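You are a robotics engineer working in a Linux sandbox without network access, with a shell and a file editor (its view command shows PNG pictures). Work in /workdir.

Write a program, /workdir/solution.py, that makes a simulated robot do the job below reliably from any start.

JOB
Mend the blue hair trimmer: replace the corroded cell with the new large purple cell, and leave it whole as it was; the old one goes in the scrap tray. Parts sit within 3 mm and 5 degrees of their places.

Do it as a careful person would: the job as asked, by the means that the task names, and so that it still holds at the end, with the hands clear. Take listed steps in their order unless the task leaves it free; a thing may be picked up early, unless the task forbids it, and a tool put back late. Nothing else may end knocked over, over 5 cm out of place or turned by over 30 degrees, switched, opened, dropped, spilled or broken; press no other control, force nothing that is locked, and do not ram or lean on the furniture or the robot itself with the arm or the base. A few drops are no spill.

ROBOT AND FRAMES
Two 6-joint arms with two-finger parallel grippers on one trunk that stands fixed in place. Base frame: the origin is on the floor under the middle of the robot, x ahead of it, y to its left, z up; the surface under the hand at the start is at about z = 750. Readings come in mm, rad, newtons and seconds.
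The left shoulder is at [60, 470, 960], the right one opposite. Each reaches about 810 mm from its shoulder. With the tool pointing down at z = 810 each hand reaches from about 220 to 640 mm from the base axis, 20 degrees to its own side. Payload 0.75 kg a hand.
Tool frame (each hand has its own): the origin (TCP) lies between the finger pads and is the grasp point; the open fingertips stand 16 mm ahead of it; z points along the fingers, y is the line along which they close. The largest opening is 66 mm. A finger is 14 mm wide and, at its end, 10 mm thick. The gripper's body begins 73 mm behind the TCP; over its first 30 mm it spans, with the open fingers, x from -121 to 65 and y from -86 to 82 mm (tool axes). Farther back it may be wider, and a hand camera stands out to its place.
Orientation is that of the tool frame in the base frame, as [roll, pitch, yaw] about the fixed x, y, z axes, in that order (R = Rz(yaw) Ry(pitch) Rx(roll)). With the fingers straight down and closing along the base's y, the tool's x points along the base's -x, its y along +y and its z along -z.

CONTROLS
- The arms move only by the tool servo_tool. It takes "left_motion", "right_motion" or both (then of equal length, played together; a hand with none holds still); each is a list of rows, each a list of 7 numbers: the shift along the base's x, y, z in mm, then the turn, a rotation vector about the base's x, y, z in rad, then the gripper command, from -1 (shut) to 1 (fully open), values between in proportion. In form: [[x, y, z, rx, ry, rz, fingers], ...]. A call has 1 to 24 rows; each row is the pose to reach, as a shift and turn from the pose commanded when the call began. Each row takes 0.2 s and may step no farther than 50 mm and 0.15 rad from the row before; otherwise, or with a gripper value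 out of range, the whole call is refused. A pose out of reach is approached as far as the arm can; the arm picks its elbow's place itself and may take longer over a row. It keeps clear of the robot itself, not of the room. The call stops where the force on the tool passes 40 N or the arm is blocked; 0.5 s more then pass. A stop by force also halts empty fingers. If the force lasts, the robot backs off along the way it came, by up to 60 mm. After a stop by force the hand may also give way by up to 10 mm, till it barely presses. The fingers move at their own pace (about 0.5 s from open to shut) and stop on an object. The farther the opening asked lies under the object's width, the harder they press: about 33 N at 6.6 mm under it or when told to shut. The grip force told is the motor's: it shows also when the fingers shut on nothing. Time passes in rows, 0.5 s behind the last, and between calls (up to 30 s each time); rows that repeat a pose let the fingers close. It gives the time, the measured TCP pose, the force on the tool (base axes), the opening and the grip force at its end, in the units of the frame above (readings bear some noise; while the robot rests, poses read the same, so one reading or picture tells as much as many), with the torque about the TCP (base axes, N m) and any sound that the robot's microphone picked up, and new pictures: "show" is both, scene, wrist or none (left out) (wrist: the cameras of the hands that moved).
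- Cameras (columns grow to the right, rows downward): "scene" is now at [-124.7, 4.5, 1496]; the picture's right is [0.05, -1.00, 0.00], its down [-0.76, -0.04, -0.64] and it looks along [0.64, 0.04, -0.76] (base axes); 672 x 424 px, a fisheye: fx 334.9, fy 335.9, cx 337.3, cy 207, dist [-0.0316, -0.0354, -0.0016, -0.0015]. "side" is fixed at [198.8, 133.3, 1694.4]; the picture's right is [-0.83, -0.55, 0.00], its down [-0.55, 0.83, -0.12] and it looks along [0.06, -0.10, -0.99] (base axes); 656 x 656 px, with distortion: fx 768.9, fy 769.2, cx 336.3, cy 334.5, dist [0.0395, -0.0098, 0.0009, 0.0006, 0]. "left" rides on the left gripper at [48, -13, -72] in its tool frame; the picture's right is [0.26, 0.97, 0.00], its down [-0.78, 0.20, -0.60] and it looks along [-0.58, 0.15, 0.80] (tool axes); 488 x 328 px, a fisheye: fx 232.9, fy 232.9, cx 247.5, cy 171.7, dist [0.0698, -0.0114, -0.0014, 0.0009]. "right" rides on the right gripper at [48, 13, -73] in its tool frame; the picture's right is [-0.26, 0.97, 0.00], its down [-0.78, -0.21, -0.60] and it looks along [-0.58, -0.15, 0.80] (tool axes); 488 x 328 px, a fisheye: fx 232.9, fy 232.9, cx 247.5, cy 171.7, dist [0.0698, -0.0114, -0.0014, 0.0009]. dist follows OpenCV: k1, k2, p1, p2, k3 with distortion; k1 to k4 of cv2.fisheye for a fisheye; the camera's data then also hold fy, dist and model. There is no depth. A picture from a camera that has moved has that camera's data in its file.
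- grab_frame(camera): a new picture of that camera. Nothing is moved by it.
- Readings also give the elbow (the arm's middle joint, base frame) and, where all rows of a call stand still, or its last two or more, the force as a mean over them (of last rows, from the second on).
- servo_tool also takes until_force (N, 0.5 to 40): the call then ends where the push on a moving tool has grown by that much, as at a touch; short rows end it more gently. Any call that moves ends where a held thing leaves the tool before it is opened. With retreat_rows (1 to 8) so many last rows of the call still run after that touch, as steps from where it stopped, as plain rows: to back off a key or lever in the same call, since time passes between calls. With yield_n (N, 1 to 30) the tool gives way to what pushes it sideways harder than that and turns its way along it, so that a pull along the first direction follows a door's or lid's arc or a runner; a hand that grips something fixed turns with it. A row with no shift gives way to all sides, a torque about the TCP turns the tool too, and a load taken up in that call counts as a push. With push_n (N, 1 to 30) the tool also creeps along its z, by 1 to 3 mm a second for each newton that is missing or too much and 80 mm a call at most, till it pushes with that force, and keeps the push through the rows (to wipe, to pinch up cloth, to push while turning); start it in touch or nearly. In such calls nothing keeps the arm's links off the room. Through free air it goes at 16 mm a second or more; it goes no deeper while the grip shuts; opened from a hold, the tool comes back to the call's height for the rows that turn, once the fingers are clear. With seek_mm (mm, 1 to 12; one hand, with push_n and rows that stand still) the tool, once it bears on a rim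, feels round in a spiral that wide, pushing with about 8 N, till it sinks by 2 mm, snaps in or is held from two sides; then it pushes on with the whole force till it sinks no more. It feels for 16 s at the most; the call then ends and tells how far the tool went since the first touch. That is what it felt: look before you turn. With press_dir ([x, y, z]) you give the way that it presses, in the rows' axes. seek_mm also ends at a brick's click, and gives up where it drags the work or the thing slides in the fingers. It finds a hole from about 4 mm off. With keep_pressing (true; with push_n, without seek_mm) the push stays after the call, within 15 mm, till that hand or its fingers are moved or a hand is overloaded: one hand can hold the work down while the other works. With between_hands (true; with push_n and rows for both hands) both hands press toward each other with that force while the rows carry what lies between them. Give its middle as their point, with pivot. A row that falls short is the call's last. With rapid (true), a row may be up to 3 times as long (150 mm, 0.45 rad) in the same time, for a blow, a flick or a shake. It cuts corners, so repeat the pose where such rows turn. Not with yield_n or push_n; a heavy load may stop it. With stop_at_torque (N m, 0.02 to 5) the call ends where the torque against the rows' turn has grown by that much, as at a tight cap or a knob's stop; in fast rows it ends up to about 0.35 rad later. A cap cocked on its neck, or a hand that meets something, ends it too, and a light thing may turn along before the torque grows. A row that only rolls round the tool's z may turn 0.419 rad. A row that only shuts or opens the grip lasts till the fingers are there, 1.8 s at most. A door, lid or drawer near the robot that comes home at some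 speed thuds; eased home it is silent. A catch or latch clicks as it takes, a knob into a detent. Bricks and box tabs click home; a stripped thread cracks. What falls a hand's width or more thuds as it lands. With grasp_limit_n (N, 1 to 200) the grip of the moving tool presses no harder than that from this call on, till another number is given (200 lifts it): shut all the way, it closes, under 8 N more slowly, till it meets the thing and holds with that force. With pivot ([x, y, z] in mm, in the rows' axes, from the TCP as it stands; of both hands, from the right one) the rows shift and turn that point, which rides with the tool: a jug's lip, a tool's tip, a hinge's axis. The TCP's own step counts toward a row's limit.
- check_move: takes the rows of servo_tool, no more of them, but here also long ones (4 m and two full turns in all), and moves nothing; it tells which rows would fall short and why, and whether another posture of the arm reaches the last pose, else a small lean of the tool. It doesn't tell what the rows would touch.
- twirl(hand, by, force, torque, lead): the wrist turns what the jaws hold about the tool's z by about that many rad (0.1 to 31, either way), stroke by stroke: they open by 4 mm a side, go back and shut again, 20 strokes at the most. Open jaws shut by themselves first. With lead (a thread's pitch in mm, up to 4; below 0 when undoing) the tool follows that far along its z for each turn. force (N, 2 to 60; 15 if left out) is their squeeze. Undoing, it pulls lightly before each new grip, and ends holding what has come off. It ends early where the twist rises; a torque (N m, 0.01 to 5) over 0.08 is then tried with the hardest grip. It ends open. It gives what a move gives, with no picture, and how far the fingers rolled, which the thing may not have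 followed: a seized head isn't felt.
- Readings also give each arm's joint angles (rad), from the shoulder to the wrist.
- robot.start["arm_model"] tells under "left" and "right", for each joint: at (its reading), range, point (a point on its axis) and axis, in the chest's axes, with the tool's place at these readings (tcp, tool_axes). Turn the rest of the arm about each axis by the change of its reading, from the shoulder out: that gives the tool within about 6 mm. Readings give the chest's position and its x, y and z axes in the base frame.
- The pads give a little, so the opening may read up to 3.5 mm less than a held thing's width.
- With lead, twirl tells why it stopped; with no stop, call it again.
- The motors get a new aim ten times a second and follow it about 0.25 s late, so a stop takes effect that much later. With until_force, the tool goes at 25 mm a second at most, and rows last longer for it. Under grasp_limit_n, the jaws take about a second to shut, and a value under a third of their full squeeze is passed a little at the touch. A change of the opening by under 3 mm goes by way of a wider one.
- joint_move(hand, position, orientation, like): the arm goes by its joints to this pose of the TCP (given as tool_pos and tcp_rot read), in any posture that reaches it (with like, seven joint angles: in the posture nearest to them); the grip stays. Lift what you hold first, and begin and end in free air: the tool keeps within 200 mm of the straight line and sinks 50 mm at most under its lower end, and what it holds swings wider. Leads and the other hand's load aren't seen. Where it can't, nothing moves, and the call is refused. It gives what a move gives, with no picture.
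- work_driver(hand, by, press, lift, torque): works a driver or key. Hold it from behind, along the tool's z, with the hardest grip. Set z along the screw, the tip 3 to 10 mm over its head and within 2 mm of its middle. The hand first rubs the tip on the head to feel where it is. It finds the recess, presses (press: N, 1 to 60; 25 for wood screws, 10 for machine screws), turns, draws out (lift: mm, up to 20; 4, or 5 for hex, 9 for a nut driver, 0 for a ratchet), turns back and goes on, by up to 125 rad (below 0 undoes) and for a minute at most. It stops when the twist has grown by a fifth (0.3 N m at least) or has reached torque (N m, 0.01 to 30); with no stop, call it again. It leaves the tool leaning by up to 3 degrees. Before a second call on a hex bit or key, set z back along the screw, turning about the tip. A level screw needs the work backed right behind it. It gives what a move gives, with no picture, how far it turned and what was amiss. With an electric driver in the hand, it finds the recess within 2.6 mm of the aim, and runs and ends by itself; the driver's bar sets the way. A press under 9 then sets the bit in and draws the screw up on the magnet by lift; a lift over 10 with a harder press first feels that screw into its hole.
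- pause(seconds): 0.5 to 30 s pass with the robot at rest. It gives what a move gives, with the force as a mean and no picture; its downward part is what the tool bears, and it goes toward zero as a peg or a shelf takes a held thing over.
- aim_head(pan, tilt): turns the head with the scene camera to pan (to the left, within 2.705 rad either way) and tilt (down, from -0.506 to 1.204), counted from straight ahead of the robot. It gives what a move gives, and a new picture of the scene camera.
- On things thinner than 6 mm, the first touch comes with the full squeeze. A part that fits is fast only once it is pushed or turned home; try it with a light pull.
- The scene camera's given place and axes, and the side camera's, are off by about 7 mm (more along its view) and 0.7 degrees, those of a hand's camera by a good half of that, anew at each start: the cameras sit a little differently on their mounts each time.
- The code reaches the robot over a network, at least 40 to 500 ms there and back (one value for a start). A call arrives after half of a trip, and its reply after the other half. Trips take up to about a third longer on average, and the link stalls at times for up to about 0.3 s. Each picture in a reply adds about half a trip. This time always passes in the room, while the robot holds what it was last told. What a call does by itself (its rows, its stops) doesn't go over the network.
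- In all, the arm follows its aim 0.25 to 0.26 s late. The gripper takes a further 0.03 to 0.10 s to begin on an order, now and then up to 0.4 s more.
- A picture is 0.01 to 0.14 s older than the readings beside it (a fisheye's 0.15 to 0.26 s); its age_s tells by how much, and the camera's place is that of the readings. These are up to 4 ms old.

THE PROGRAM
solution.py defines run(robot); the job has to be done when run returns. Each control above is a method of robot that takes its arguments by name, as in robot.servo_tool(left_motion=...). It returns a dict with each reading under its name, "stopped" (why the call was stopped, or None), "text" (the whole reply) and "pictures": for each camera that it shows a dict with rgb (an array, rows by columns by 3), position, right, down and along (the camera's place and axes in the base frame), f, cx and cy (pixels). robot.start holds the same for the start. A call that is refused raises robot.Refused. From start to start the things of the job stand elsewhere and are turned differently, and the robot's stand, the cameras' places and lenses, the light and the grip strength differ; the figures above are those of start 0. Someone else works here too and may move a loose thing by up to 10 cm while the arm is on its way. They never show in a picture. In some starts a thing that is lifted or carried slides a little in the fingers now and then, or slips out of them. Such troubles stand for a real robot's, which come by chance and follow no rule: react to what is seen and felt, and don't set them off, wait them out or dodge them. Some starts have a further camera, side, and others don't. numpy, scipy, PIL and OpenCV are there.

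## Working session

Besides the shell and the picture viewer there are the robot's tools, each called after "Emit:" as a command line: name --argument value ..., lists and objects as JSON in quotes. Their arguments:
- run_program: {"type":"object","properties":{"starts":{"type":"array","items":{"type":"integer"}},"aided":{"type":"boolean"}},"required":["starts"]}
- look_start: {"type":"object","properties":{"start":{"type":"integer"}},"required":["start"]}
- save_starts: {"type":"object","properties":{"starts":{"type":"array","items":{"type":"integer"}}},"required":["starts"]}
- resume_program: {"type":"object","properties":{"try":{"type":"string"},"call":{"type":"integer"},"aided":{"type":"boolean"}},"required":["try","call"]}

Start 0 reads:
t: 0.0
left_tool_pos: [355.2, 383.3, 1032.7]
left_tcp_rot: [3.136, -0.012, 3.14]
left_force: [0.2, 0.1, 0.9]
left_wrist_torque: [-0.02, -0.03, -0.03]
left_width: 65.9
left_grasp_force: 0.0
left_joint angles: [0.286, -0.157, 0.0, 1.838, -0.002, 1.475, 0.283]
left_elbow: [70.7, 467.7, 1266.0]
right_tool_pos: [351.8, -10.4, 958.8]
right_tcp_rot: [-3.126, -0.01, -3.138]
right_force: [0.6, 0.6, -0.1]
right_wrist_torque: [-0.02, -0.02, 0.04]
right_width: 65.8
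right_grasp_force: 0.2
right_joint angles: [1.005, 0.754, 0.0, 0.749, 0.002, 1.658, 1.0]
right_elbow: [194.8, -260.9, 1136.3]
chest position: [0.0, -0.0, 959.9]
chest axes: [[1.0, 0.0, 0.0], [0.0, 1.0, 0.0], [0.0, 0.0, 1.0]]
head pan, tilt: [0.054, 0.871]
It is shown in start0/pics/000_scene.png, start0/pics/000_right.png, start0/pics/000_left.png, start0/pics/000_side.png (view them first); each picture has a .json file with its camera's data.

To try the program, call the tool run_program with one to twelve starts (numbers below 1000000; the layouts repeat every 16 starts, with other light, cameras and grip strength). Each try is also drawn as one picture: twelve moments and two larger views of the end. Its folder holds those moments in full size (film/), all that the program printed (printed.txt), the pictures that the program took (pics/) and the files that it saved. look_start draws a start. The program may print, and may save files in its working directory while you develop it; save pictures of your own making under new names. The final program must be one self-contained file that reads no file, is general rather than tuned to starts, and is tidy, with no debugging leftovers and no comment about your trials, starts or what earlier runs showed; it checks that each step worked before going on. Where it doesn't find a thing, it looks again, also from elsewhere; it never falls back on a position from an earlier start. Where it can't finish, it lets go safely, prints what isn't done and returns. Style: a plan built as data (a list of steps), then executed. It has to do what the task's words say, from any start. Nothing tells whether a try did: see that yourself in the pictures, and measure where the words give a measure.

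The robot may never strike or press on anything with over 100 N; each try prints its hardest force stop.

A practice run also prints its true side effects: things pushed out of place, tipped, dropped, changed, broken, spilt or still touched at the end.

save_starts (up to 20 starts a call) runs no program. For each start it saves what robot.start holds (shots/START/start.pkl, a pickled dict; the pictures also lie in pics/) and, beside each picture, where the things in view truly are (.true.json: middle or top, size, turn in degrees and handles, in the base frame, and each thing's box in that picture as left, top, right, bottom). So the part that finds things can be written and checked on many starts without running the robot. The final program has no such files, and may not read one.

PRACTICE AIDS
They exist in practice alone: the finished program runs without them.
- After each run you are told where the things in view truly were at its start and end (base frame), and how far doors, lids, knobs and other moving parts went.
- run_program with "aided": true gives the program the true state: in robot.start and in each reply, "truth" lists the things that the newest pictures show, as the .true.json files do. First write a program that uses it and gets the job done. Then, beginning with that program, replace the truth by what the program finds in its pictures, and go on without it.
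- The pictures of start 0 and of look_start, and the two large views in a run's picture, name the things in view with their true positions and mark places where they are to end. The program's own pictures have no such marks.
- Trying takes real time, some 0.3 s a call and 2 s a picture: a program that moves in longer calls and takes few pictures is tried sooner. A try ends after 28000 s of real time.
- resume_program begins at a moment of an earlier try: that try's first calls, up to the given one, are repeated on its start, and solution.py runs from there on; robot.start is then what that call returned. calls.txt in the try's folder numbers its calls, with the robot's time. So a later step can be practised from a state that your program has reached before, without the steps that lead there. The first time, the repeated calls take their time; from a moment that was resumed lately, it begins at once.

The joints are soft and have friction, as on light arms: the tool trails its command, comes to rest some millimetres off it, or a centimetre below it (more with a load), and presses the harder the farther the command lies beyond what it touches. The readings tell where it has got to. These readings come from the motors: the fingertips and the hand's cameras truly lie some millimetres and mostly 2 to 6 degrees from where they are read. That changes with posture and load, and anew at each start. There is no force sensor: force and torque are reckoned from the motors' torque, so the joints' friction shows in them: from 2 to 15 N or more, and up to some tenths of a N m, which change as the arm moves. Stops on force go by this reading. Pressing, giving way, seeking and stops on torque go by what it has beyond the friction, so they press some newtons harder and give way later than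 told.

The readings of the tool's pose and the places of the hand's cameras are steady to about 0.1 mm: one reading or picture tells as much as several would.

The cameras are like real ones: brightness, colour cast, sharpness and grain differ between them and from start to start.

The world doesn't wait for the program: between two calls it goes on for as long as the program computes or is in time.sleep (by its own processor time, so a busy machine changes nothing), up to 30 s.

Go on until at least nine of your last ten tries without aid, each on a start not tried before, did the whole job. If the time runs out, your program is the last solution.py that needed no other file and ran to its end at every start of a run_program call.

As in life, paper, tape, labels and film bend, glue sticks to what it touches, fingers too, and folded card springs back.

```bash
cd /workdir; ls -laR . | head -60; cat start0/pics/*.json; nproc; free -g; python3 -c "import cv2, scipy, numpy; print(cv2.__version__, scipy.__version__, numpy.__version__)"; pip list 2>/dev/null
```

```text
.:
total 16
drwxr-xr-x  4 agent agent 4096 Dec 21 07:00 .
drwxr-xr-x 22 root  root  4096 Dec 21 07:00 ..
drwxr-xr-x  2 agent agent 4096 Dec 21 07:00 pics
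drwxr-xr-x  3 agent agent 4096 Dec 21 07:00 start0

./pics:
total 8
drwxr-xr-x 2 agent agent 4096 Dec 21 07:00 .
drwxr-xr-x 4 agent agent 4096 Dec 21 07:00 ..

./start0:
total 12
drwxr-xr-x 3 agent agent 4096 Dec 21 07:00 .
drwxr-xr-x 4 agent agent 4096 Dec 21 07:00 ..
drwxr-xr-x 2 agent agent 4096 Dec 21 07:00 pics

./start0/pics:
total 1372
drwxr-xr-x 2 agent agent   4096 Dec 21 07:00 .
drwxr-xr-x 3 agent agent   4096 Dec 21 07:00 ..
-rw-r--r-- 1 agent agent    270 Jan  1  1970 000_left.json
-rw-r--r-- 1 agent agent 215348 Jan  1  1970 000_left.png
-rw-r--r-- 1 agent agent    272 Jan  1  1970 000_right.json
-rw-r--r-- 1 agent agent 240188 Jan  1  1970 000_right.png
-rw-r--r-- 1 agent agent    274 Jan  1  1970 000_scene.json
-rw-r--r-- 1 agent agent 353732 Jan  1  1970 000_scene.png
-rw-r--r-- 1 agent agent    274 Jan  1  1970 000_side.json
-rw-r--r-- 1 agent agent 562680 Jan  1  1970 000_side.png
{"position": [308.0, 370.9, 1105.8], "right": [-0.2552, 0.9668, 0.008], "down": [0.7833, 0.2018, 0.588], "along": [0.567, 0.1563, -0.8087], "f": 232.9, "cx": 247.5, "cy": 171.7, "fy": 232.9, "dist": [0.0698, -0.0114, -0.0014, 0.0009], "model": "fisheye", "age_s": 0.188}{"position": [304.1, 3.4, 1031.7], "right": [0.2505, 0.968, -0.0183], "down": [0.7834, -0.1916, 0.5912], "along": [0.5688, -0.1625, -0.8064], "f": 232.9, "cx": 247.5, "cy": 171.7, "fy": 232.9, "dist": [0.0698, -0.0114, -0.0014, 0.0009], "model": "fisheye", "age_s": 0.221}{"position": [-124.7, 4.5, 1496.0], "right": [0.0544, -0.9985, 0.0], "down": [-0.7635, -0.0416, -0.6444], "along": [0.6435, 0.0351, -0.7647], "f": 334.9, "cx": 337.3, "cy": 207.0, "fy": 335.9, "dist": [-0.0316, -0.0354, -0.0016, -0.0015], "model": "fisheye", "age_s": 0.179}{"position": [198.8, 133.3, 1694.4], "right": [-0.8332, -0.553, 0.0], "down":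 [-0.5493, 0.8276, -0.1153], "along": [0.0638, -0.0961, -0.9933], "f": 768.9, "cx": 336.3, "cy": 334.5, "fy": 769.2, "dist": [0.0395, -0.0098, 0.0009, 0.0006, 0], "model": "radial", "age_s": 0.041}2
               total        used        free      shared  buff/cache   available
Mem:               3           0           3           0           0           3
Swap:              0           0           0
4.12.0 1.16.1 2.3.5
```

View /workdir/start0/pics/000_scene.png

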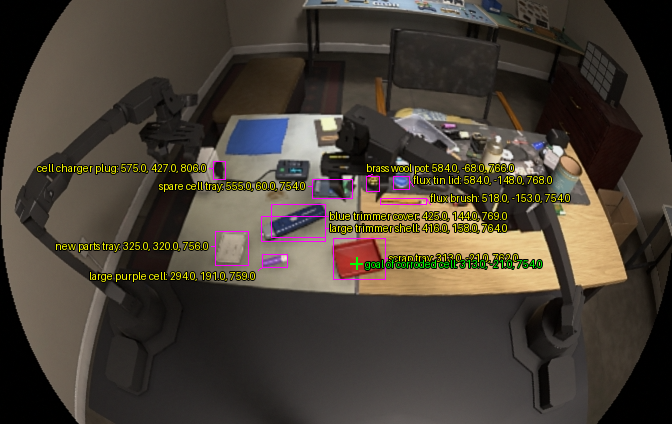

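View /workdir/start0/pics/000_right.png

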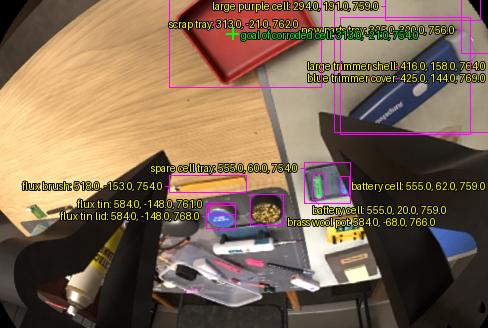

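View /workdir/start0/pics/000_left.png

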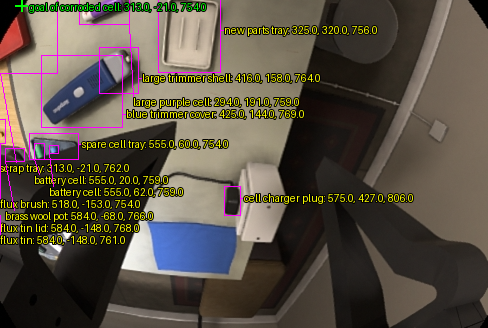

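View /workdir/start0/pics/000_side.png

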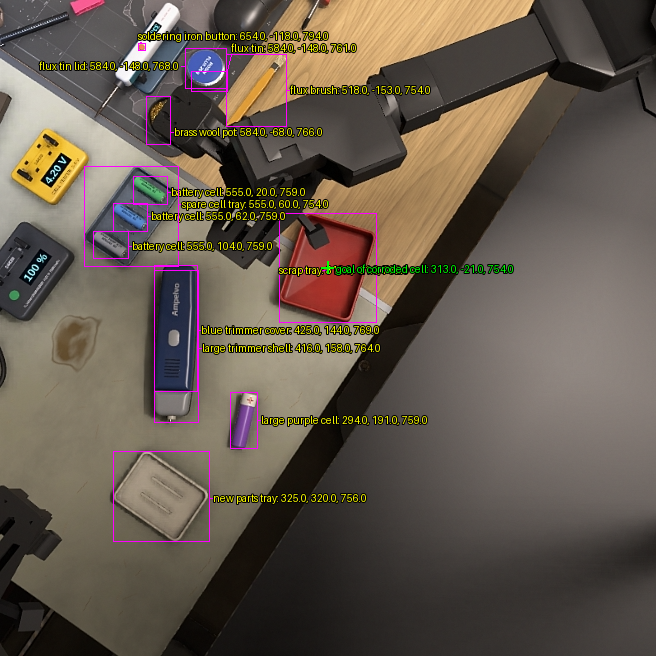

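Emit:
save_starts --starts '[0,1,2,3,4,5,6,7,8,9,10,11,12,13,14,15]'

```text
shots/0: start.pkl, pics/000_scene.true.json, pics/000_right.true.json, pics/000_left.true.json, pics/000_side.true.json
shots/1: start.pkl, pics/000_scene.true.json, pics/000_right.true.json, pics/000_left.true.json, pics/000_side.true.json
shots/2: start.pkl, pics/000_scene.true.json, pics/000_right.true.json, pics/000_left.true.json, pics/000_side.true.json
shots/3: start.pkl, pics/000_scene.true.json, pics/000_right.true.json, pics/000_left.true.json, pics/000_side.true.json
shots/4: start.pkl, pics/000_scene.true.json, pics/000_right.true.json, pics/000_left.true.json, pics/000_side.true.json
shots/5: start.pkl, pics/000_scene.true.json, pics/000_right.true.json, pics/000_left.true.json, pics/000_side.true.json
shots/6: start.pkl, pics/000_scene.true.json, pics/000_right.true.json, pics/000_left.true.json, pics/000_side.true.json
shots/7: start.pkl, pics/000_scene.true.json, pics/000_right.true.json, pics/000_left.true.json, pics/000_side.true.json
shots/8: start.pkl, pics/000_scene.true.json, pics/000_right.true.json, pics/000_left.true.json, pics/000_side.true.json
shots/9: start.pkl, pics/000_scene.true.json, pics/000_right.true.json, pics/000_left.true.json, pics/000_side.true.json
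shots/10: start.pkl, pics/000_scene.true.json, pics/000_right.true.json, pics/000_left.true.json, pics/000_side.true.json
shots/11: start.pkl, pics/000_scene.true.json, pics/000_right.true.json, pics/000_left.true.json, pics/000_side.true.json
shots/12: start.pkl, pics/000_scene.true.json, pics/000_right.true.json, pics/000_left.true.json, pics/000_side.true.json
shots/13: start.pkl, pics/000_scene.true.json, pics/000_right.true.json, pics/000_left.true.json, pics/000_side.true.json
shots/14: start.pkl, pics/000_scene.true.json, pics/000_right.true.json, pics/000_left.true.json, pics/000_side.true.json
shots/15: start.pkl, pics/000_scene.true.json, pics/000_right.true.json, pics/000_left.true.json, pics/000_side.true.json
```

```bash
cd /workdir; ls shots/0 shots/0/pics; cat shots/0/pics/000_side.true.json | python3 -m json.tool | head -300; python3 -c "
import pickle
s=pickle.load(open('shots/0/start.pkl','rb'))
for k,v in s.items():
    if k!='pictures': print(k,repr(v))
print({k:{a:(b if a!='rgb' else b.shape) for a,b in v.items()} for k,v in s['pictures'].items()})
"
```

```text
shots/0:
pics
start.pkl

shots/0/pics:
000_left.json
000_left.png
000_left.true.json
000_right.json
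000_right.png
000_right.true.json
000_scene.json
000_scene.png
000_scene.true.json
000_side.json
000_side.png
000_side.true.json
{
    "time_s": 0.0,
    "things": [
        {
            "name": "large trimmer shell",
            "centre": [
                416.0,
                158.0,
                764.0
            ],
            "size": [
                188.0,
                46.0,
                28.0
            ],
            "yaw": -58.0,
            "tilt": 0,
            "foot_top_z": [
                750.0,
                778.0
            ],
            "box": [
                154,
                270,
                198,
                422
            ]
        },
        {
            "name": "large purple cell",
            "centre": [
                294.0,
                191.0,
                759.0
            ],
            "size": [
                65.0,
                18.0,
                18.0
            ],
            "yaw": 111.0,
            "tilt": 0,
            "foot_top_z": [
                750.0,
                768.0
            ],
            "box": [
                230,
                392,
                257,
                448
            ]
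        },
        {
            "name": "blue trimmer cover",
            "centre": [
                425.0,
                144.0,
                769.0
            ],
            "size": [
                153.0,
                46.0,
                19.0
            ],
            "yaw": -58.0,
            "tilt": 0,
            "foot_top_z": [
                760.0,
                779.0
            ],
            "box": [
                154,
                265,
                197,
                391
            ]
        },
        {
            "name": "scrap tray",
            "top": [
                313.0,
                -21.0,
                754.0
            ],
            "size": [
                106.0,
                82.0
            ],
            "yaw": 107.0
        },
        {
            "name": "scrap tray",
            "centre": [
                313.0,
                -21.0,
                762.0
            ],
            "size": [
                116.0,
                92.0,
                24.0
            ],
            "yaw": 107.0,
            "tilt": 0,
            "foot_top_z": [
                750.0,
                774.0
            ],
            "box": [
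                279,
                213,
                376,
                322
            ]
        },
        {
            "name": "battery cell",
            "centre": [
                555.0,
                20.0,
                759.0
            ],
            "size": [
                44.0,
                14.0,
                14.0
            ],
            "yaw": 180.0,
            "tilt": 15,
            "foot_top_z": [
                750.0,
                767.0
            ],
            "box": [
                133,
                176,
                167,
                204
            ]
        },
        {
            "name": "new parts tray",
            "centre": [
                325.0,
                320.0,
                756.0
            ],
            "size": [
                70.0,
                96.0,
                12.0
            ],
            "yaw": -90.0,
            "tilt": 0,
            "foot_top_z": [
                750.0,
                762.0
            ],
            "box": [
                113,
                451,
                209,
                541
            ]
        },
        {
            "name": "battery cell",
            "centre": [
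                555.0,
                62.0,
                759.0
            ],
            "size": [
                44.0,
                14.0,
                14.0
            ],
            "yaw": 180.0,
            "tilt": 15,
            "foot_top_z": [
                750.0,
                767.0
            ],
            "box": [
                113,
                203,
                147,
                231
            ]
        },
        {
            "name": "flux brush",
            "centre": [
                518.0,
                -153.0,
                754.0
            ],
            "size": [
                136.0,
                12.0,
                8.0
            ],
            "yaw": -92.0,
            "tilt": 0,
            "foot_top_z": [
                750.0,
                758.0
            ],
            "box": [
                226,
                54,
                286,
                126
            ]
        },
        {
            "name": "spare cell tray",
            "centre": [
                555.0,
                60.0,
                754.0
            ],
            "size": [
                116.0,
                68.0,
                9.0
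            ],
            "yaw": 90.0,
            "tilt": 0,
            "foot_top_z": [
                750.0,
                759.0
            ],
            "box": [
                84,
                166,
                178,
                266
            ]
        },
        {
            "name": "brass wool pot",
            "centre": [
                584.0,
                -68.0,
                766.0
            ],
            "size": [
                54.0,
                53.0,
                26.0
            ],
            "yaw": 90.0,
            "tilt": 0,
            "foot_top_z": [
                753.0,
                779.0
            ],
            "box": [
                146,
                96,
                170,
                144
            ]
        },
        {
            "name": "battery cell",
            "centre": [
                555.0,
                104.0,
                759.0
            ],
            "size": [
                44.0,
                14.0,
                14.0
            ],
            "yaw": 180.0,
            "tilt": 15,
            "foot_top_z": [
                750.0,
                767.0
            ],
            "box": [
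                93,
                231,
                128,
                258
            ]
        },
        {
            "name": "cell charger plug",
            "centre": [
                575.0,
                427.0,
                806.0
            ],
            "size": [
                36.0,
stopped None
text 't: 0.0\nleft_tool_pos: [355.2, 383.3, 1032.7]\nleft_tcp_rot: [3.136, -0.012, 3.14]\nleft_force: [0.2, 0.1, 0.9]\nleft_wrist_torque: [-0.02, -0.03, -0.03]\nleft_width: 65.9\nleft_grasp_force: 0.0\nleft_joint angles: [0.286, -0.157, 0.0, 1.838, -0.002, 1.475, 0.283]\nleft_elbow: [70.7, 467.7, 1266.0]\nright_tool_pos: [351.8, -10.4, 958.8]\nright_tcp_rot: [-3.126, -0.01, -3.138]\nright_force: [0.6, 0.6, -0.1]\nright_wrist_torque: [-0.02, -0.02, 0.04]\nright_width: 65.8\nright_grasp_force: 0.2\nright_joint angles: [1.005, 0.754, 0.0, 0.749, 0.002, 1.658, 1.0]\nright_elbow: [194.8, -260.9, 1136.3]\nchest position: [0.0, -0.0, 959.9]\nchest axes: [[1.0, 0.0, 0.0], [0.0, 1.0, 0.0], [0.0, 0.0, 1.0]]\nhead pan, tilt: [0.054, 0.871]'
t 0.0
left_tool_pos [355.2, 383.3, 1032.7]
left_tcp_rot [3.136, -0.012, 3.14]
left_force [0.2, 0.1, 0.9]
left_wrist_torque [-0.02, -0.03, -0.03]
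left_width 65.9
left_grasp_force 0.0
left_joint angles [0.286, -0.157, 0.0, 1.838, -0.002, 1.475, 0.283]
left_elbow [70.7, 467.7, 1266.0]
right_tool_pos [351.8, -10.4, 958.8]
right_tcp_rot [-3.126, -0.01, -3.138]
right_force [0.6, 0.6, -0.1]
right_wrist_torque [-0.02, -0.02, 0.04]
right_width 65.8
right_grasp_force 0.2
right_joint angles [1.005, 0.754, 0.0, 0.749, 0.002, 1.658, 1.0]
right_elbow [194.8, -260.9, 1136.3]
chest position [0.0, -0.0, 959.9]
chest axes [[1.0, 0.0, 0.0], [0.0, 1.0, 0.0], [0.0, 0.0, 1.0]]
head pan, tilt [0.054, 0.871]
arm_model {'left': {'at': [0.28641, -0.15673, 0.0, 1.83818, -0.00175, 1.47393, 0.28362], 'range': [[-3.05433, 3.05433], [-1.81514, 1.22173], [0.0, 0.0], [0.03491, 3.10669], [-3.05433, 3.05433], [-1.8326, 2.19911], [-3.05433, 3.05433]], 'point': [[60.0, 470.0, -48.0], [60.0, 470.0, 0.0], [60.0, 470.0, 0.0], [71.5, 466.6, 305.6], [262.2, 410.5, 283.5], [357.5, 382.4, 272.5], [356.2, 383.0, 167.8]], 'axis': [[0.0, 0.0, -1.0], [0.2825, 0.9593, 0.0], [0.0, 0.0, 0.0], [0.2825, 0.9593, 0.0], [-0.9534, 0.2808, 0.1104], [0.2827, 0.9592, 0.0017], [0.0127, -0.0056, 0.9999]], 'slides': [False, False, False, False, False, False, False], 'tcp': [355.1, 383.5, 72.8], 'tool_axes': [[-0.9999, 0.0022, 0.0119], [0.0023, 1.0, 0.0055], [-0.0119, 0.0056, -0.9999]]}, 'right': {'at': [1.00461, 0.75416, 0.0, 0.74805, 0.00157, 1.65841, 1.00007], 'range': [[-3.05433, 3.05433], [-1.81514, 1.22173], [0.0, 0.0], [0.03491, 3.10669], [-3.05433, 3.05433], [-1.8326, 2.19911], [-3.05433, 3.05433]], 'point': [[60.0, -470.0, -48.1], [60.0, -470.0, 0.0], [60.0, -470.0, 0.0], [193.5, -260.0, 177.9], [300.5, -91.6, 191.6], [354.0, -7.4, 198.4], [352.8, -9.0, 93.7]], 'axis': [[0.0, 0.0, 1.0], [-0.844, 0.5364, 0.0], [0.0, 0.0, 0.0], [-0.844, 0.5364, 0.0], [0.5351, 0.842, 0.0685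], [-0.844, 0.5363, 0.0016], [-0.0116, -0.0152, -0.9998]], 'slides': [False, False, False, False, False, False, False], 'tcp': [351.7, -10.4, -1.3], 'tool_axes': [[-0.9999, -0.0039, 0.0108], [-0.0041, 0.9999, -0.0152], [-0.0108, -0.0152, -0.9998]]}}
{'scene': {'position': array([-124.7,    4.5, 1496. ]), 'right': array([ 0.0544, -0.9985,  0.    ]), 'down': array([-0.7635, -0.0416, -0.6444]), 'along': array([ 0.6435,  0.0351, -0.7647]), 'f': 334.9, 'cx': 337.3, 'cy': 207.0, 'fy': 335.9, 'dist': array([-0.0316, -0.0354, -0.0016, -0.0015]), 'model': 'fisheye', 'age_s': 0.179, 'rgb': (424, 672, 3)}, 'right': {'position': array([ 304.1,    3.4, 1031.7]), 'right': array([ 0.2505,  0.968 , -0.0183]), 'down': array([ 0.7834, -0.1916,  0.5912]), 'along': array([ 0.5688, -0.1625, -0.8064]), 'f': 232.9, 'cx': 247.5, 'cy': 171.7, 'fy': 232.9, 'dist': array([ 0.0698, -0.0114, -0.0014,  0.0009]), 'model': 'fisheye', 'age_s': 0.221, 'rgb': (328, 488, 3)}, 'left': {'position': array([ 308. ,  370.9, 1105.8]), 'right': array([-0.2552,  0.9668,  0.008 ]), 'down': array([0.7833, 0.2018, 0.588 ]), 'along': array([ 0.567 ,  0.1563, -0.8087]), 'f': 232.9, 'cx': 247.5, 'cy': 171.7, 'fy': 232.9, 'dist': array([ 0.0698, -0.0114, -0.0014,  0.0009]), 'model': 'fisheye', 'age_s': 0.188, 'rgb': (328, 488, 3)}, 'side': {'position': array([ 198.8,  133.3, 1694.4]), 'right': array([-0.8332, -0.553 ,  0.    ]), 'down': array([-0.5493,  0.8276, -0.1153]), 'along': array([ 0.0638, -0.0961, -0.9933]), 'f': 768.9, 'cx': 336.3, 'cy': 334.5, 'fy': 769.2, 'dist': array([ 0.0395, -0.0098,  0.0009,  0.0006,  0.    ]), 'model': 'radial', 'age_s': 0.041, 'rgb': (656, 656, 3)}}
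```

```bash
cd /workdir; cat > tools_list.py <<'E'
import json,glob,pickle,sys
for s in map(int,sys.argv[1:]):
    st=pickle.load(open(f'shots/{s}/start.pkl','rb'))
    print('==',s,list(st['pictures']),st['left_tool_pos'],st['right_tool_pos'],st['head pan, tilt'], st['chest position'], st['pictures']['scene']['position'])
    seen={}
    for f in glob.glob(f'shots/{s}/pics/*.true.json'):
        for t in json.load(open(f))['things']:
            if 'centre' in t: seen[(t['name'],tuple(t['centre']))]=t
    oth=[]
    for (n,c),t in sorted(seen.items()):
        if any(w in n for w in ['trimmer','cell','tray']) and not any(w in n for w in ['battery','charger','spare']):
            print('  ',n,c,t['size'],t['yaw'],t['tilt'],t.get('handles',''))
        else: oth.append(f"{n}{tuple(int(v) for v in c[:2])}")
    print('     others:',', '.join(oth))
E
python3 tools_list.py $(seq 0 15)
```

```text
== 0 ['scene', 'right', 'left', 'side'] [355.2, 383.3, 1032.7] [351.8, -10.4, 958.8] [0.054, 0.871] [0.0, -0.0, 959.9] [-124.7    4.5 1496. ]
   blue trimmer cover (425.0, 144.0, 769.0) [153.0, 46.0, 19.0] -58.0 0 
   large purple cell (294.0, 191.0, 759.0) [65.0, 18.0, 18.0] 111.0 0 
   large trimmer shell (416.0, 158.0, 764.0) [188.0, 46.0, 28.0] -58.0 0 
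   new parts tray (325.0, 320.0, 756.0) [70.0, 96.0, 12.0] -90.0 0 
   scrap tray (313.0, -21.0, 762.0) [116.0, 92.0, 24.0] 107.0 0 
     others: battery cell(555, 20), battery cell(555, 62), battery cell(555, 104), brass wool pot(584, -68), cell charger plug(575, 427), flux brush(518, -153), flux tin(584, -148), flux tin lid(584, -148), soldering iron button(654, -118), spare cell tray(555, 60)
== 1 ['scene', 'right', 'left', 'side'] [355.0, 218.7, 987.6] [332.5, -115.4, 1032.4] [-0.026, 1.201] [-0.1, -0.0, 959.9] [-148.2   -1.6 1472.5]
   blue trimmer cover (475.0, 54.0, 769.0) [153.0, 46.0, 19.0] -90.0 0 
   large purple cell (374.0, 96.0, 759.0) [65.0, 18.0, 18.0] 171.0 0 
   large trimmer shell (475.0, 71.0, 764.0) [188.0, 46.0, 28.0] -90.0 0 
   new parts tray (375.0, 220.0, 756.0) [70.0, 96.0, 12.0] -90.0 0 
   scrap tray (380.0, -185.0, 762.0) [116.0, 92.0, 24.0] -90.0 0 
     others: battery cell(605, -80), battery cell(605, -38), battery cell(605, 4), brass wool pot(634, -168), cell charger(670, 90), cell charger cord(634, 235), cell charger plug(625, 327), charger button(658, 120), flux brush(568, -253), spare cell tray(605, -40)
== 2 ['scene', 'right', 'left', 'side'] [366.5, 200.5, 1041.3] [342.6, -82.8, 1035.8] [0.206, 1.178] [-0.1, 0.0, 960.1] [-147.6   12.4 1473.8]
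   blue trimmer cover (476.0, 26.0, 769.0) [153.0, 46.0, 19.0] -10.0 0 
   large purple cell (370.0, 303.0, 759.0) [65.0, 18.0, 18.0] -55.0 0 
   large trimmer shell (459.0, 29.0, 764.0) [188.0, 46.0, 28.0] -10.0 0 
   new parts tray (425.0, 220.0, 756.0) [70.0, 96.0, 12.0] -90.0 0 
   scrap tray (430.0, -185.0, 762.0) [116.0, 92.0, 24.0] -90.0 0 
     others: battery cell(655, -80), battery cell(655, -38), battery cell(655, 4), brass wool pot(684, -168), cell charger cord(684, 235), cell charger plug(675, 327), charger button(708, 120), flux brush(618, -253), spare cell tray(655, -40)
== 3 ['scene', 'right', 'left', 'side'] [323.1, 141.9, 1008.2] [273.4, -93.1, 1080.3] [-0.463, 0.672] [-0.2, -0.0, 959.9] [-124.3  -41.2 1513.3]
   blue trimmer cover (373.0, 27.0, 769.0) [153.0, 46.0, 19.0] -57.0 0 
   cell tester (625.0, -35.0, 764.0) [78.0, 66.0, 29.0] -90.0 0 
   large purple cell (230.0, 123.0, 759.0) [65.0, 18.0, 18.0] 3.0 0 
   large trimmer shell (363.0, 41.0, 764.0) [188.0, 46.0, 28.0] -57.0 0 
   new parts tray (275.0, 220.0, 756.0) [70.0, 96.0, 12.0] -90.0 0 
   scrap tray (280.0, -185.0, 762.0) [116.0, 92.0, 24.0] -90.0 0 
     others: battery cell(505, -80), battery cell(505, -38), battery cell(505, 4), brass wool pot(534, -168), cell charger(570, 90), cell charger cord(534, 235), cell charger plug(525, 327), flux brush(468, -253), spare cell tray(505, -40)
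== 4 ['scene', 'right', 'left', 'side'] [334.8, 110.3, 1010.5] [363.8, -203.5, 1025.9] [-0.262, 1.201] [0.0, 0.0, 960.0] [-150.2  -15.3 1472.6]
   blue trimmer cover (349.0, 5.0, 769.0) [153.0, 46.0, 19.0] -104.0 0 
   large purple cell (251.0, -60.0, 759.0) [65.0, 18.0, 18.0] 76.0 0 
   large trimmer shell (353.0, 22.0, 764.0) [188.0, 46.0, 28.0] -104.0 0 
   new parts tray (275.0, 220.0, 756.0) [70.0, 96.0, 12.0] -90.0 0 
   scrap tray (280.0, -185.0, 762.0) [116.0, 92.0, 24.0] -90.0 0 
     others: battery cell(505, -80), battery cell(505, -38), battery cell(505, 4), brass wool pot(534, -168), charger button(558, 120), computer mouse(535, -350), cordless soldering iron(604, -200), flux brush(468, -253), flux tin(534, -248), flux tin lid(534, -248)
== 5 ['scene', 'right', 'left', 'side'] [328.4, 130.0, 1048.0] [335.4, -108.4, 1017.9] [-0.466, 1.201] [-0.0, 0.1, 960.0] [-154.4  -26.5 1472.5]
   blue trimmer cover (400.0, 0.0, 769.0) [153.0, 46.0, 19.0] -118.0 0 
   large purple cell (363.0, 272.0, 759.0) [65.0, 18.0, 18.0] 120.0 0 
   large trimmer shell (408.0, 15.0, 764.0) [188.0, 46.0, 28.0] -118.0 0 
   new parts tray (375.0, 170.0, 756.0) [70.0, 96.0, 12.0] -90.0 0 
   scrap tray (421.0, -165.0, 762.0) [116.0, 92.0, 24.0] 104.0 0 
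     others: battery cell(605, -130), battery cell(605, -88), battery cell(605, -46), brass wool pot(634, -218), cell charger cord(634, 185), cell charger plug(625, 277), flux brush(568, -303), flux tin(634, -298), flux tin lid(634, -298), spare cell tray(605, -90)
== 6 ['scene', 'right', 'left', 'side'] [411.1, 287.8, 983.6] [346.6, -59.7, 993.1] [-0.112, 0.607] [0.1, 0.0, 959.9] [-112.7  -10.6 1519.6]
   blue trimmer cover (389.0, 75.0, 769.0) [153.0, 46.0, 19.0] -63.0 0 
   large purple cell (368.0, 423.0, 759.0) [65.0, 18.0, 18.0] 153.0 0 
   large trimmer shell (381.0, 90.0, 764.0) [188.0, 46.0, 28.0] -63.0 0 
   new parts tray (325.0, 320.0, 756.0) [70.0, 96.0, 12.0] -90.0 0 
   scrap tray (330.0, -85.0, 762.0) [116.0, 92.0, 24.0] -90.0 0 
     others: battery cell(555, 20), battery cell(555, 62), battery cell(555, 104), brass wool pot(584, -68), cell charger(620, 190), cell charger cord(584, 335), cell charger plug(575, 427), charger button(608, 220), flux brush(518, -153), flux tin lid(584, -148)
== 7 ['scene', 'right', 'left', 'side'] [411.8, 332.8, 1049.3] [345.8, -65.7, 960.0] [0.52, 0.967] [-0.1, -0.0, 959.9] [-140.7   37.9 1488.5]
   blue trimmer cover (347.0, 63.0, 769.0) [153.0, 46.0, 19.0] -127.0 0 
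   large purple cell (329.0, 199.0, 759.0) [65.0, 18.0, 18.0] 11.0 0 
   large trimmer shell (357.0, 77.0, 764.0) [188.0, 46.0, 28.0] -127.0 0 
   new parts tray (325.0, 270.0, 756.0) [70.0, 96.0, 12.0] -90.0 0 
   scrap tray (330.0, -135.0, 762.0) [116.0, 92.0, 24.0] -90.0 0 
     others: battery cell(555, -30), battery cell(555, 12), battery cell(555, 54), brass wool pot(584, -118), cell charger cord(584, 285), cell charger plug(575, 377), flux brush(518, -203), flux tin(584, -198), flux tin lid(584, -198), spare cell tray(555, 10)
== 8 ['scene', 'right', 'left', 'side'] [329.8, 125.5, 1029.5] [307.4, -173.6, 1066.9] [-0.318, 0.979] [0.0, 0.1, 959.9] [-135.3  -23.6 1487.5]
   blue trimmer cover (412.0, -37.0, 769.0) [153.0, 46.0, 19.0] -129.0 0 
   large purple cell (387.0, 131.0, 759.0) [65.0, 18.0, 18.0] 36.0 0 
   large trimmer shell (423.0, -24.0, 764.0) [188.0, 46.0, 28.0] -129.0 0 
   new parts tray (425.0, 220.0, 756.0) [70.0, 96.0, 12.0] -90.0 0 
   scrap tray (430.0, -185.0, 762.0) [116.0, 92.0, 24.0] -90.0 0 
     others: battery cell(655, 4), flux brush(618, -253)
== 9 ['scene', 'right', 'left', 'side'] [276.6, 83.0, 1063.8] [305.8, -175.8, 1084.4] [-0.045, 1.18] [-0.0, -0.1, 959.9] [-146.5   -2.8 1473.8]
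   blue trimmer cover (370.0, -59.0, 769.0) [153.0, 46.0, 19.0] -168.0 0 
   large purple cell (318.0, 45.0, 759.0) [65.0, 18.0, 18.0] 77.0 0 
   large trimmer shell (387.0, -56.0, 764.0) [188.0, 46.0, 28.0] -168.0 0 
   new parts tray (375.0, 170.0, 756.0) [70.0, 96.0, 12.0] -90.0 0 
   scrap tray (380.0, -235.0, 762.0) [116.0, 92.0, 24.0] -90.0 0 
     others: battery cell(605, -130), battery cell(605, -88), flux brush(568, -303)
== 10 ['scene', 'right', 'left', 'side'] [347.8, 51.5, 958.8] [357.0, -216.4, 1004.9] [0.312, 1.201] [-0.0, 0.0, 960.0] [-150.9   18.1 1472.6]
   blue trimmer cover (385.0, -58.0, 769.0) [153.0, 46.0, 19.0] -129.0 0 
   large purple cell (278.0, 6.0, 759.0) [65.0, 18.0, 18.0] -82.0 0 
   large trimmer shell (396.0, -44.0, 764.0) [188.0, 46.0, 28.0] -129.0 0 
   new parts tray (325.0, 170.0, 756.0) [70.0, 96.0, 12.0] -90.0 0 
   scrap tray (330.0, -235.0, 762.0) [116.0, 92.0, 24.0] -90.0 0 
     others: battery cell(555, -130), battery cell(555, -88), battery cell(555, -46), brass wool pot(584, -218), cell charger(620, 40), cell charger cord(584, 185), charger button(608, 70), flux brush(518, -303), flux tin lid(584, -298), spare cell tray(555, -90)
== 11 ['scene', 'right', 'left', 'side'] [361.8, 255.2, 1078.6] [346.5, -60.9, 1011.7] [0.539, 0.553] [0.0, -0.1, 960.0] [-124.1   49.6 1524.7]
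   blue trimmer cover (476.0, 75.0, 769.0) [153.0, 46.0, 19.0] -133.0 0 
   large purple cell (556.0, 223.0, 759.0) [65.0, 18.0, 18.0] 82.0 0 
   large trimmer shell (487.0, 88.0, 764.0) [188.0, 46.0, 28.0] -133.0 0 
   new parts tray (425.0, 320.0, 756.0) [70.0, 96.0, 12.0] -90.0 0 
   scrap tray (430.0, -85.0, 762.0) [116.0, 92.0, 24.0] -90.0 0 
     others: battery cell(655, 20), battery cell(655, 62), battery cell(655, 104), brass wool pot(684, -68), cell charger plug(675, 427), flux brush(618, -153), flux tin(684, -148), flux tin lid(684, -148), spare cell tray(655, 60), stubby screwdriver(618, -310)
== 12 ['scene', 'right', 'left', 'side'] [374.3, 276.1, 1042.0] [346.2, -66.0, 1005.3] [-0.143, 1.201] [0.2, -0.1, 959.9] [-148.7   -8.4 1472.6]
   blue trimmer cover (397.0, 80.0, 769.0) [153.0, 46.0, 19.0] -118.0 0 
   large purple cell (296.0, 244.0, 759.0) [65.0, 18.0, 18.0] 116.0 0 
   large trimmer shell (405.0, 95.0, 764.0) [188.0, 46.0, 28.0] -118.0 0 
   new parts tray (375.0, 270.0, 756.0) [70.0, 96.0, 12.0] -90.0 0 
   scrap tray (380.0, -135.0, 762.0) [116.0, 92.0, 24.0] -90.0 0 
     others: battery cell(605, -30), battery cell(605, 12), battery cell(605, 54), brass wool pot(634, -118), cell charger cord(634, 285), cell charger plug(625, 377), flux brush(568, -203), flux tin(634, -198), flux tin lid(634, -198), spare cell tray(605, 10)
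== 13 ['scene', 'right', 'left', 'side'] [343.5, 80.2, 1011.9] [373.9, -184.1, 1014.0] [-0.236, 0.829] [-0.1, -0.1, 960.0] [-124.6  -19.9 1499.6]
   blue trimmer cover (390.0, -40.0, 769.0) [153.0, 46.0, 19.0] -84.0 0 
   large purple cell (314.0, -13.0, 759.0) [65.0, 18.0, 18.0] -111.0 0 
   large trimmer shell (388.0, -22.0, 764.0) [188.0, 46.0, 28.0] -84.0 0 
   new parts tray (375.0, 170.0, 756.0) [70.0, 96.0, 12.0] -90.0 0 
   scrap tray (380.0, -235.0, 762.0) [116.0, 92.0, 24.0] -90.0 0 
     others: battery cell(605, -130), battery cell(605, -88), battery cell(605, -46), brass wool pot(634, -218), cell charger plug(625, 277), charger button(658, 70), flux brush(568, -303), flux tin(634, -298), flux tin lid(634, -298), spare cell tray(605, -90)
== 14 ['scene', 'right', 'left', 'side'] [329.2, 127.6, 990.6] [321.0, -146.6, 1058.4] [-0.038, 1.119] [0.1, -0.0, 960.0] [-141.7   -2.5 1477.6]
   blue trimmer cover (423.0, -12.0, 769.0) [153.0, 46.0, 19.0] -103.0 0 
   large purple cell (542.0, -110.0, 759.0) [65.0, 18.0, 18.0] 77.0 0 
   large trimmer shell (427.0, 4.0, 764.0) [188.0, 46.0, 28.0] -103.0 0 
   new parts tray (425.0, 170.0, 756.0) [70.0, 96.0, 12.0] -90.0 0 
   scrap tray (430.0, -235.0, 762.0) [116.0, 92.0, 24.0] -90.0 0 
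     others: battery cell(655, -46), cell charger cord(684, 185), cell charger plug(675, 277)
== 15 ['scene', 'right', 'left', 'side'] [364.3, 280.6, 1021.7] [352.4, -12.8, 991.4] [0.422, 0.812] [0.2, -0.0, 960.0] [-128.8   35.2 1501. ]
   blue trimmer cover (414.0, 89.0, 769.0) [153.0, 46.0, 19.0] -38.0 0 
   large purple cell (281.0, 388.0, 759.0) [65.0, 18.0, 18.0] 149.0 0 
   large trimmer shell (400.0, 100.0, 764.0) [188.0, 46.0, 28.0] -38.0 0 
   new parts tray (325.0, 270.0, 756.0) [70.0, 96.0, 12.0] -90.0 0 
   scrap tray (308.0, -48.0, 762.0) [116.0, 92.0, 24.0] -179.0 0 
     others: battery cell(555, -30), battery cell(555, 12), battery cell(555, 54), brass wool pot(584, -118), cell charger cord(584, 285), cell charger plug(575, 377), charger button(608, 170), flux brush(518, -203), flux tin lid(584, -198), spare cell tray(555, 10)
```

```bash
cd /workdir; mkdir -p v; python3 -c "
import pickle,cv2,numpy as np
for k in range(2):
    ims=[]
    for s in range(8*k,8*k+8):
        st=pickle.load(open(f'shots/{s}/start.pkl','rb'))
        im=st['pictures']['scene']['rgb'][...,::-1].copy()
        im=cv2.resize(im,(672,424))
        cv2.putText(im,str(s),(10,30),0,1,(0,255,0),2)
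        ims.append(im)
    cv2.imwrite(f'v/scenes{k}.png',np.vstack([np.hstack(ims[i:i+2]) for i in range(0,8,2)]))
"
```

```text
(no output)
```

View /workdir/v/scenes0.png

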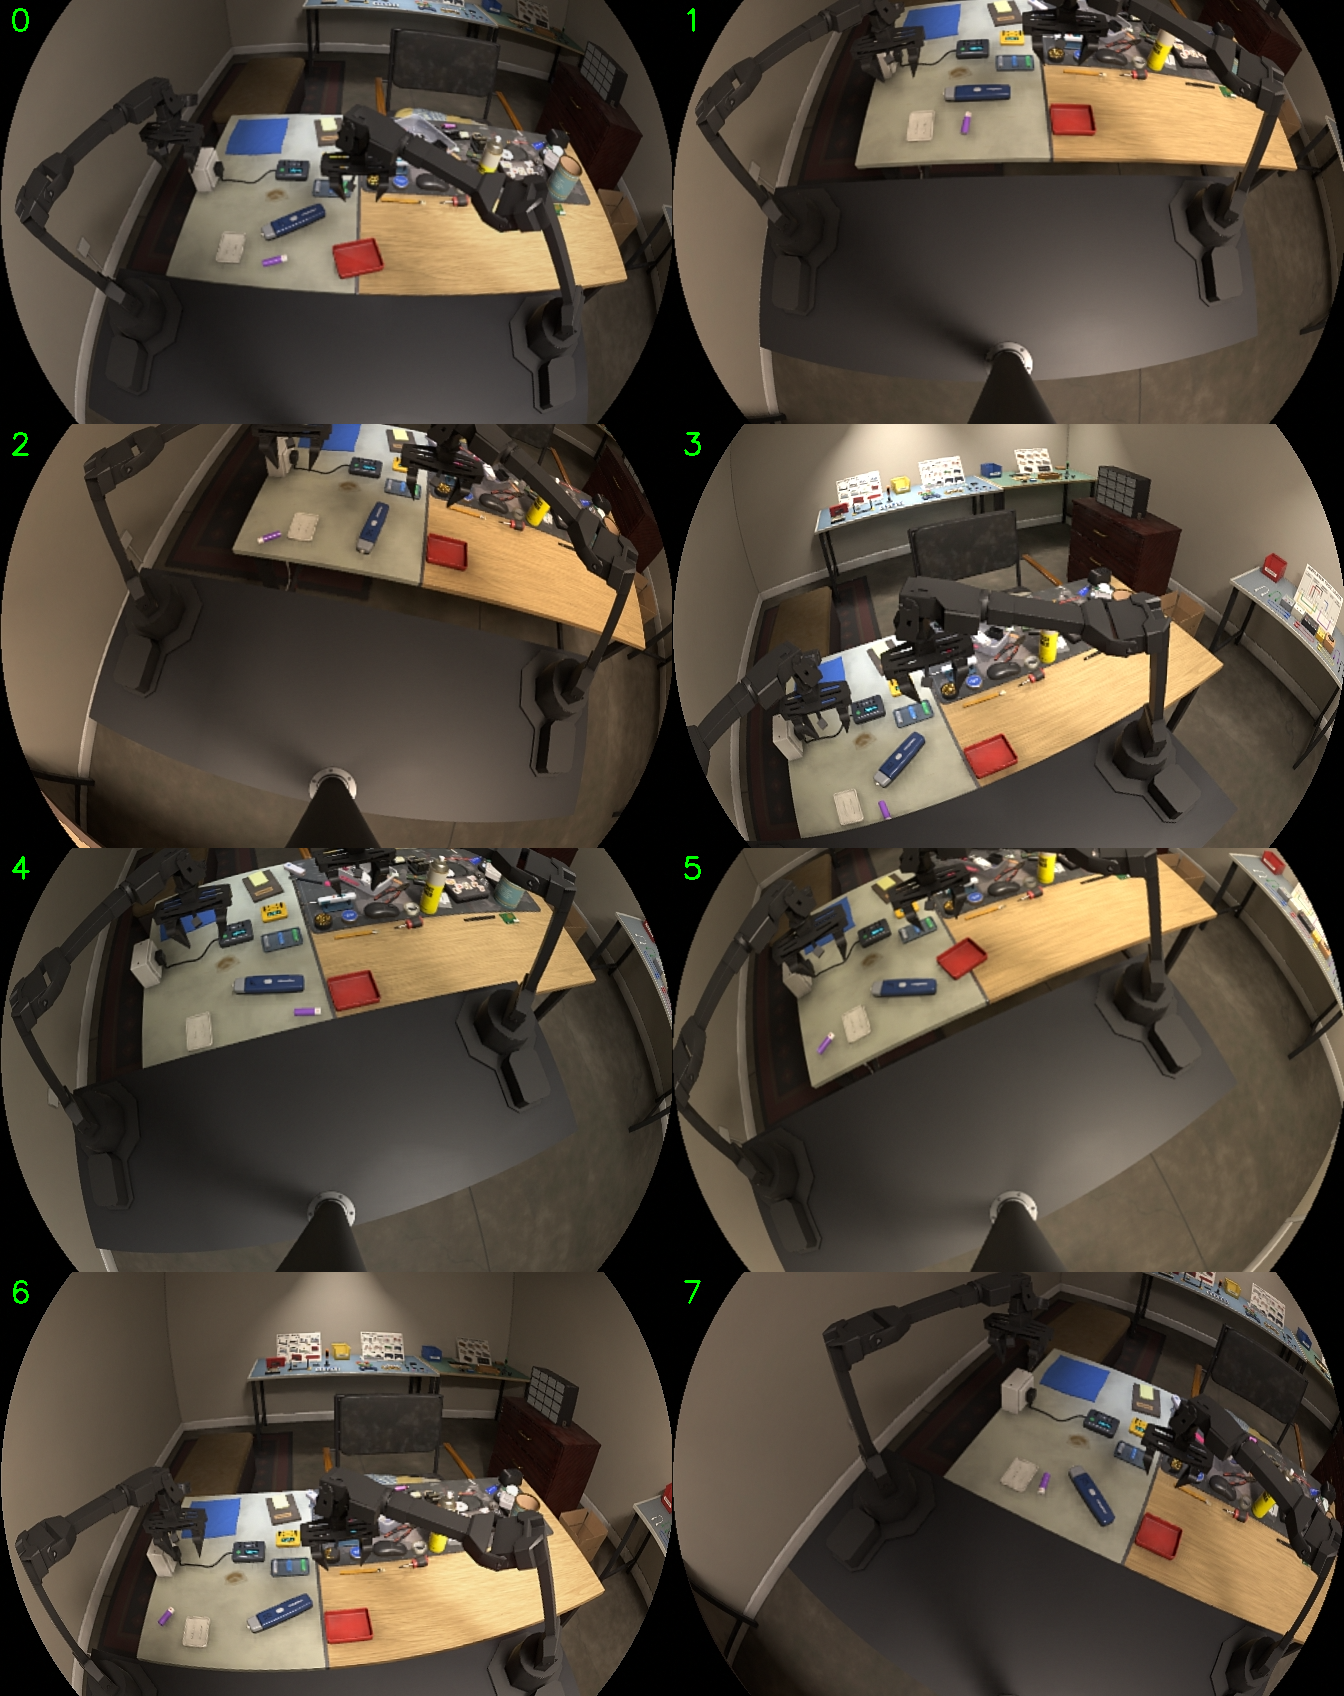

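View /workdir/v/scenes1.png

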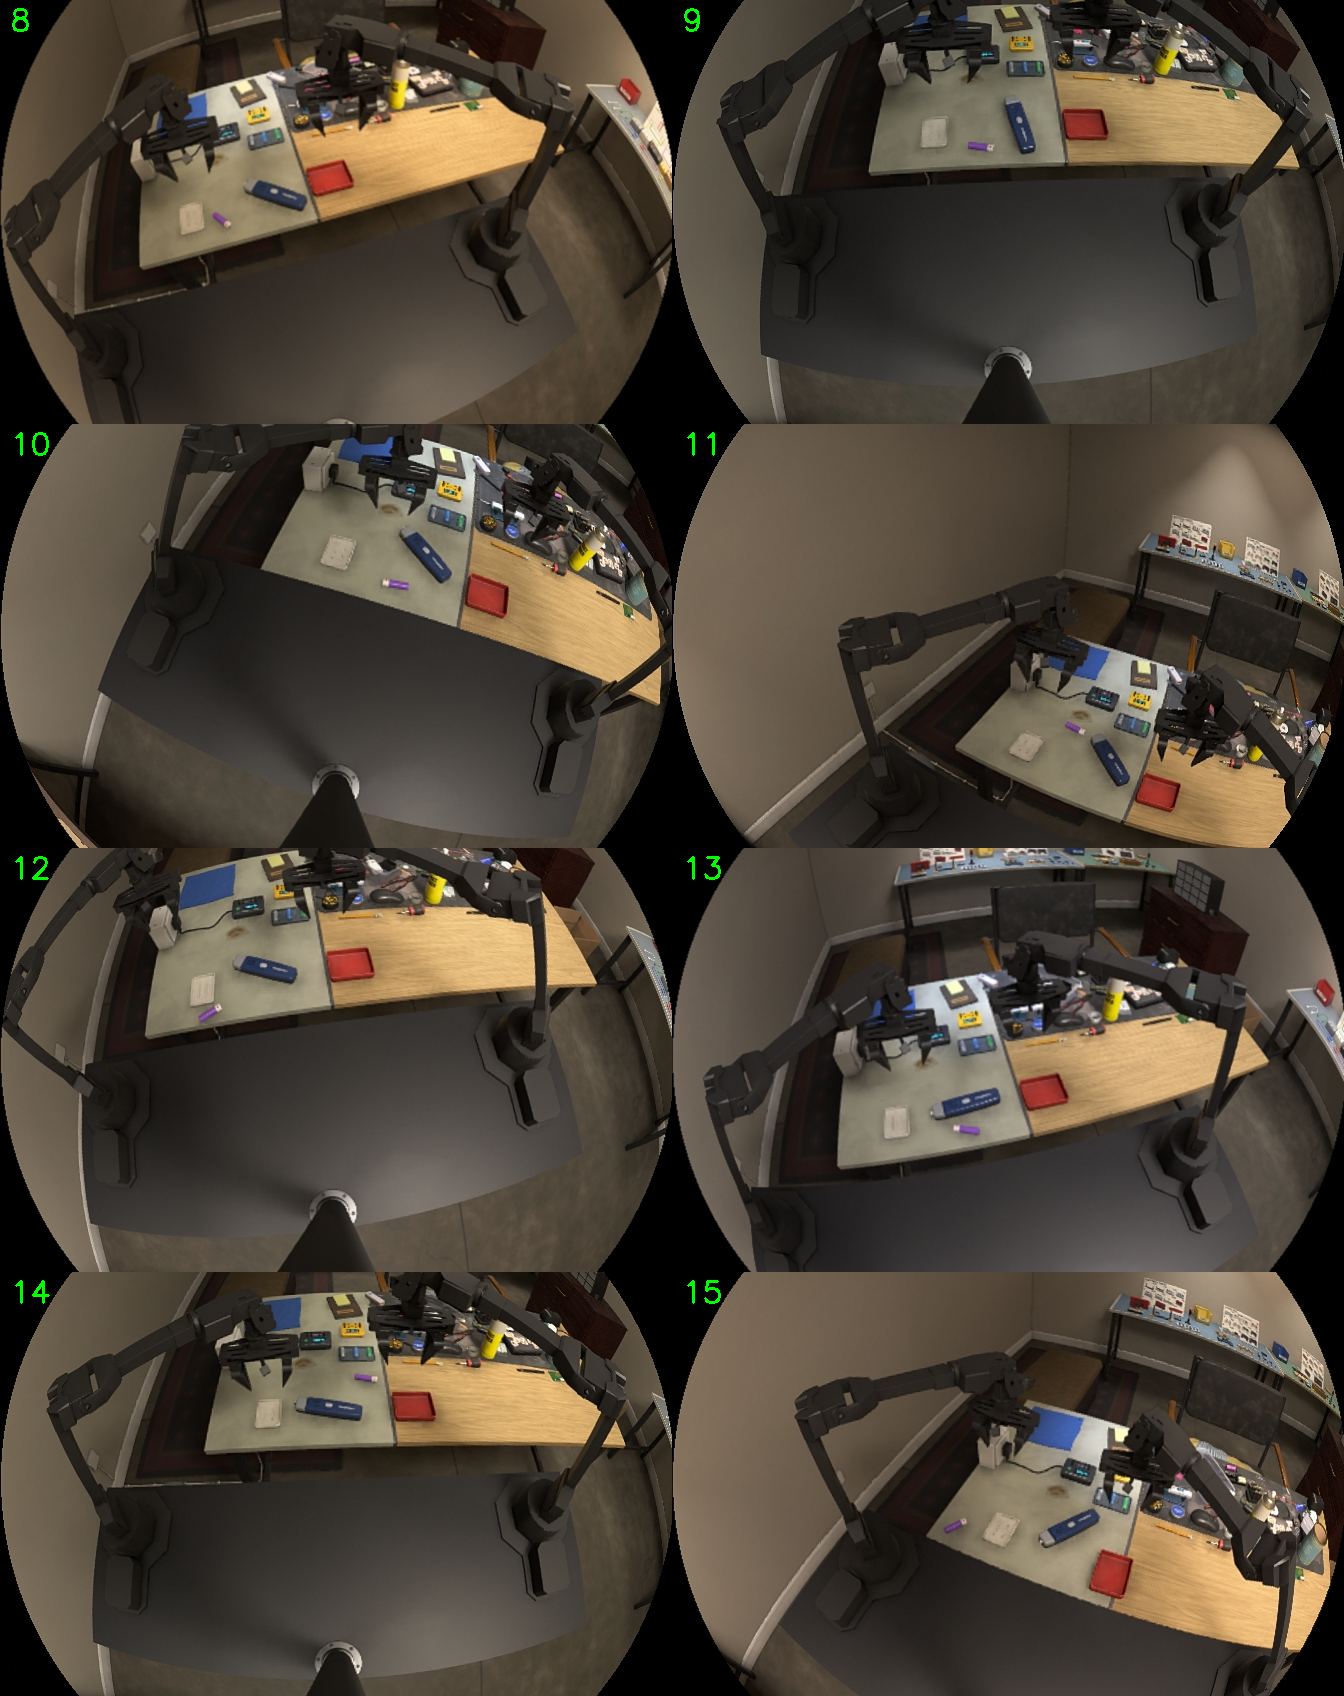

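```bash
cd /workdir; python3 -c "
import pickle,cv2,numpy as np,json
ims=[]
for s in range(16):
    st=pickle.load(open(f'shots/{s}/start.pkl','rb'))
    for c in ['left','right']:
        th=json.load(open(f'shots/{s}/pics/000_{c}.true.json'))['things']
        for t in th:
            if t['name']=='large trimmer shell':
                b=t['box']
                if b[0]>0 and b[1]>0 and b[2]<488:
                    cx,cy=(b[0]+b[2])/2,(b[1]+b[3])/2
                    M=np.array([[2.5,0,220-2.5*cx],[0,2.5,170-2.5*cy]])
                    im=cv2.warpAffine(st['pictures'][c]['rgb'][...,::-1],M,(440,340),flags=cv2.INTER_CUBIC)
                    cv2.putText(im,f'{s}{c}',(10,30),0,1,(0,255,0),2)
                    ims.append(im)
print(len(ims))
ims=ims[:9]
cv2.imwrite('v/z.png',np.vstack([np.hstack(ims[i:i+3]) for i in range(0,len(ims)//3*3,3)]))
"
```

```text
24
```

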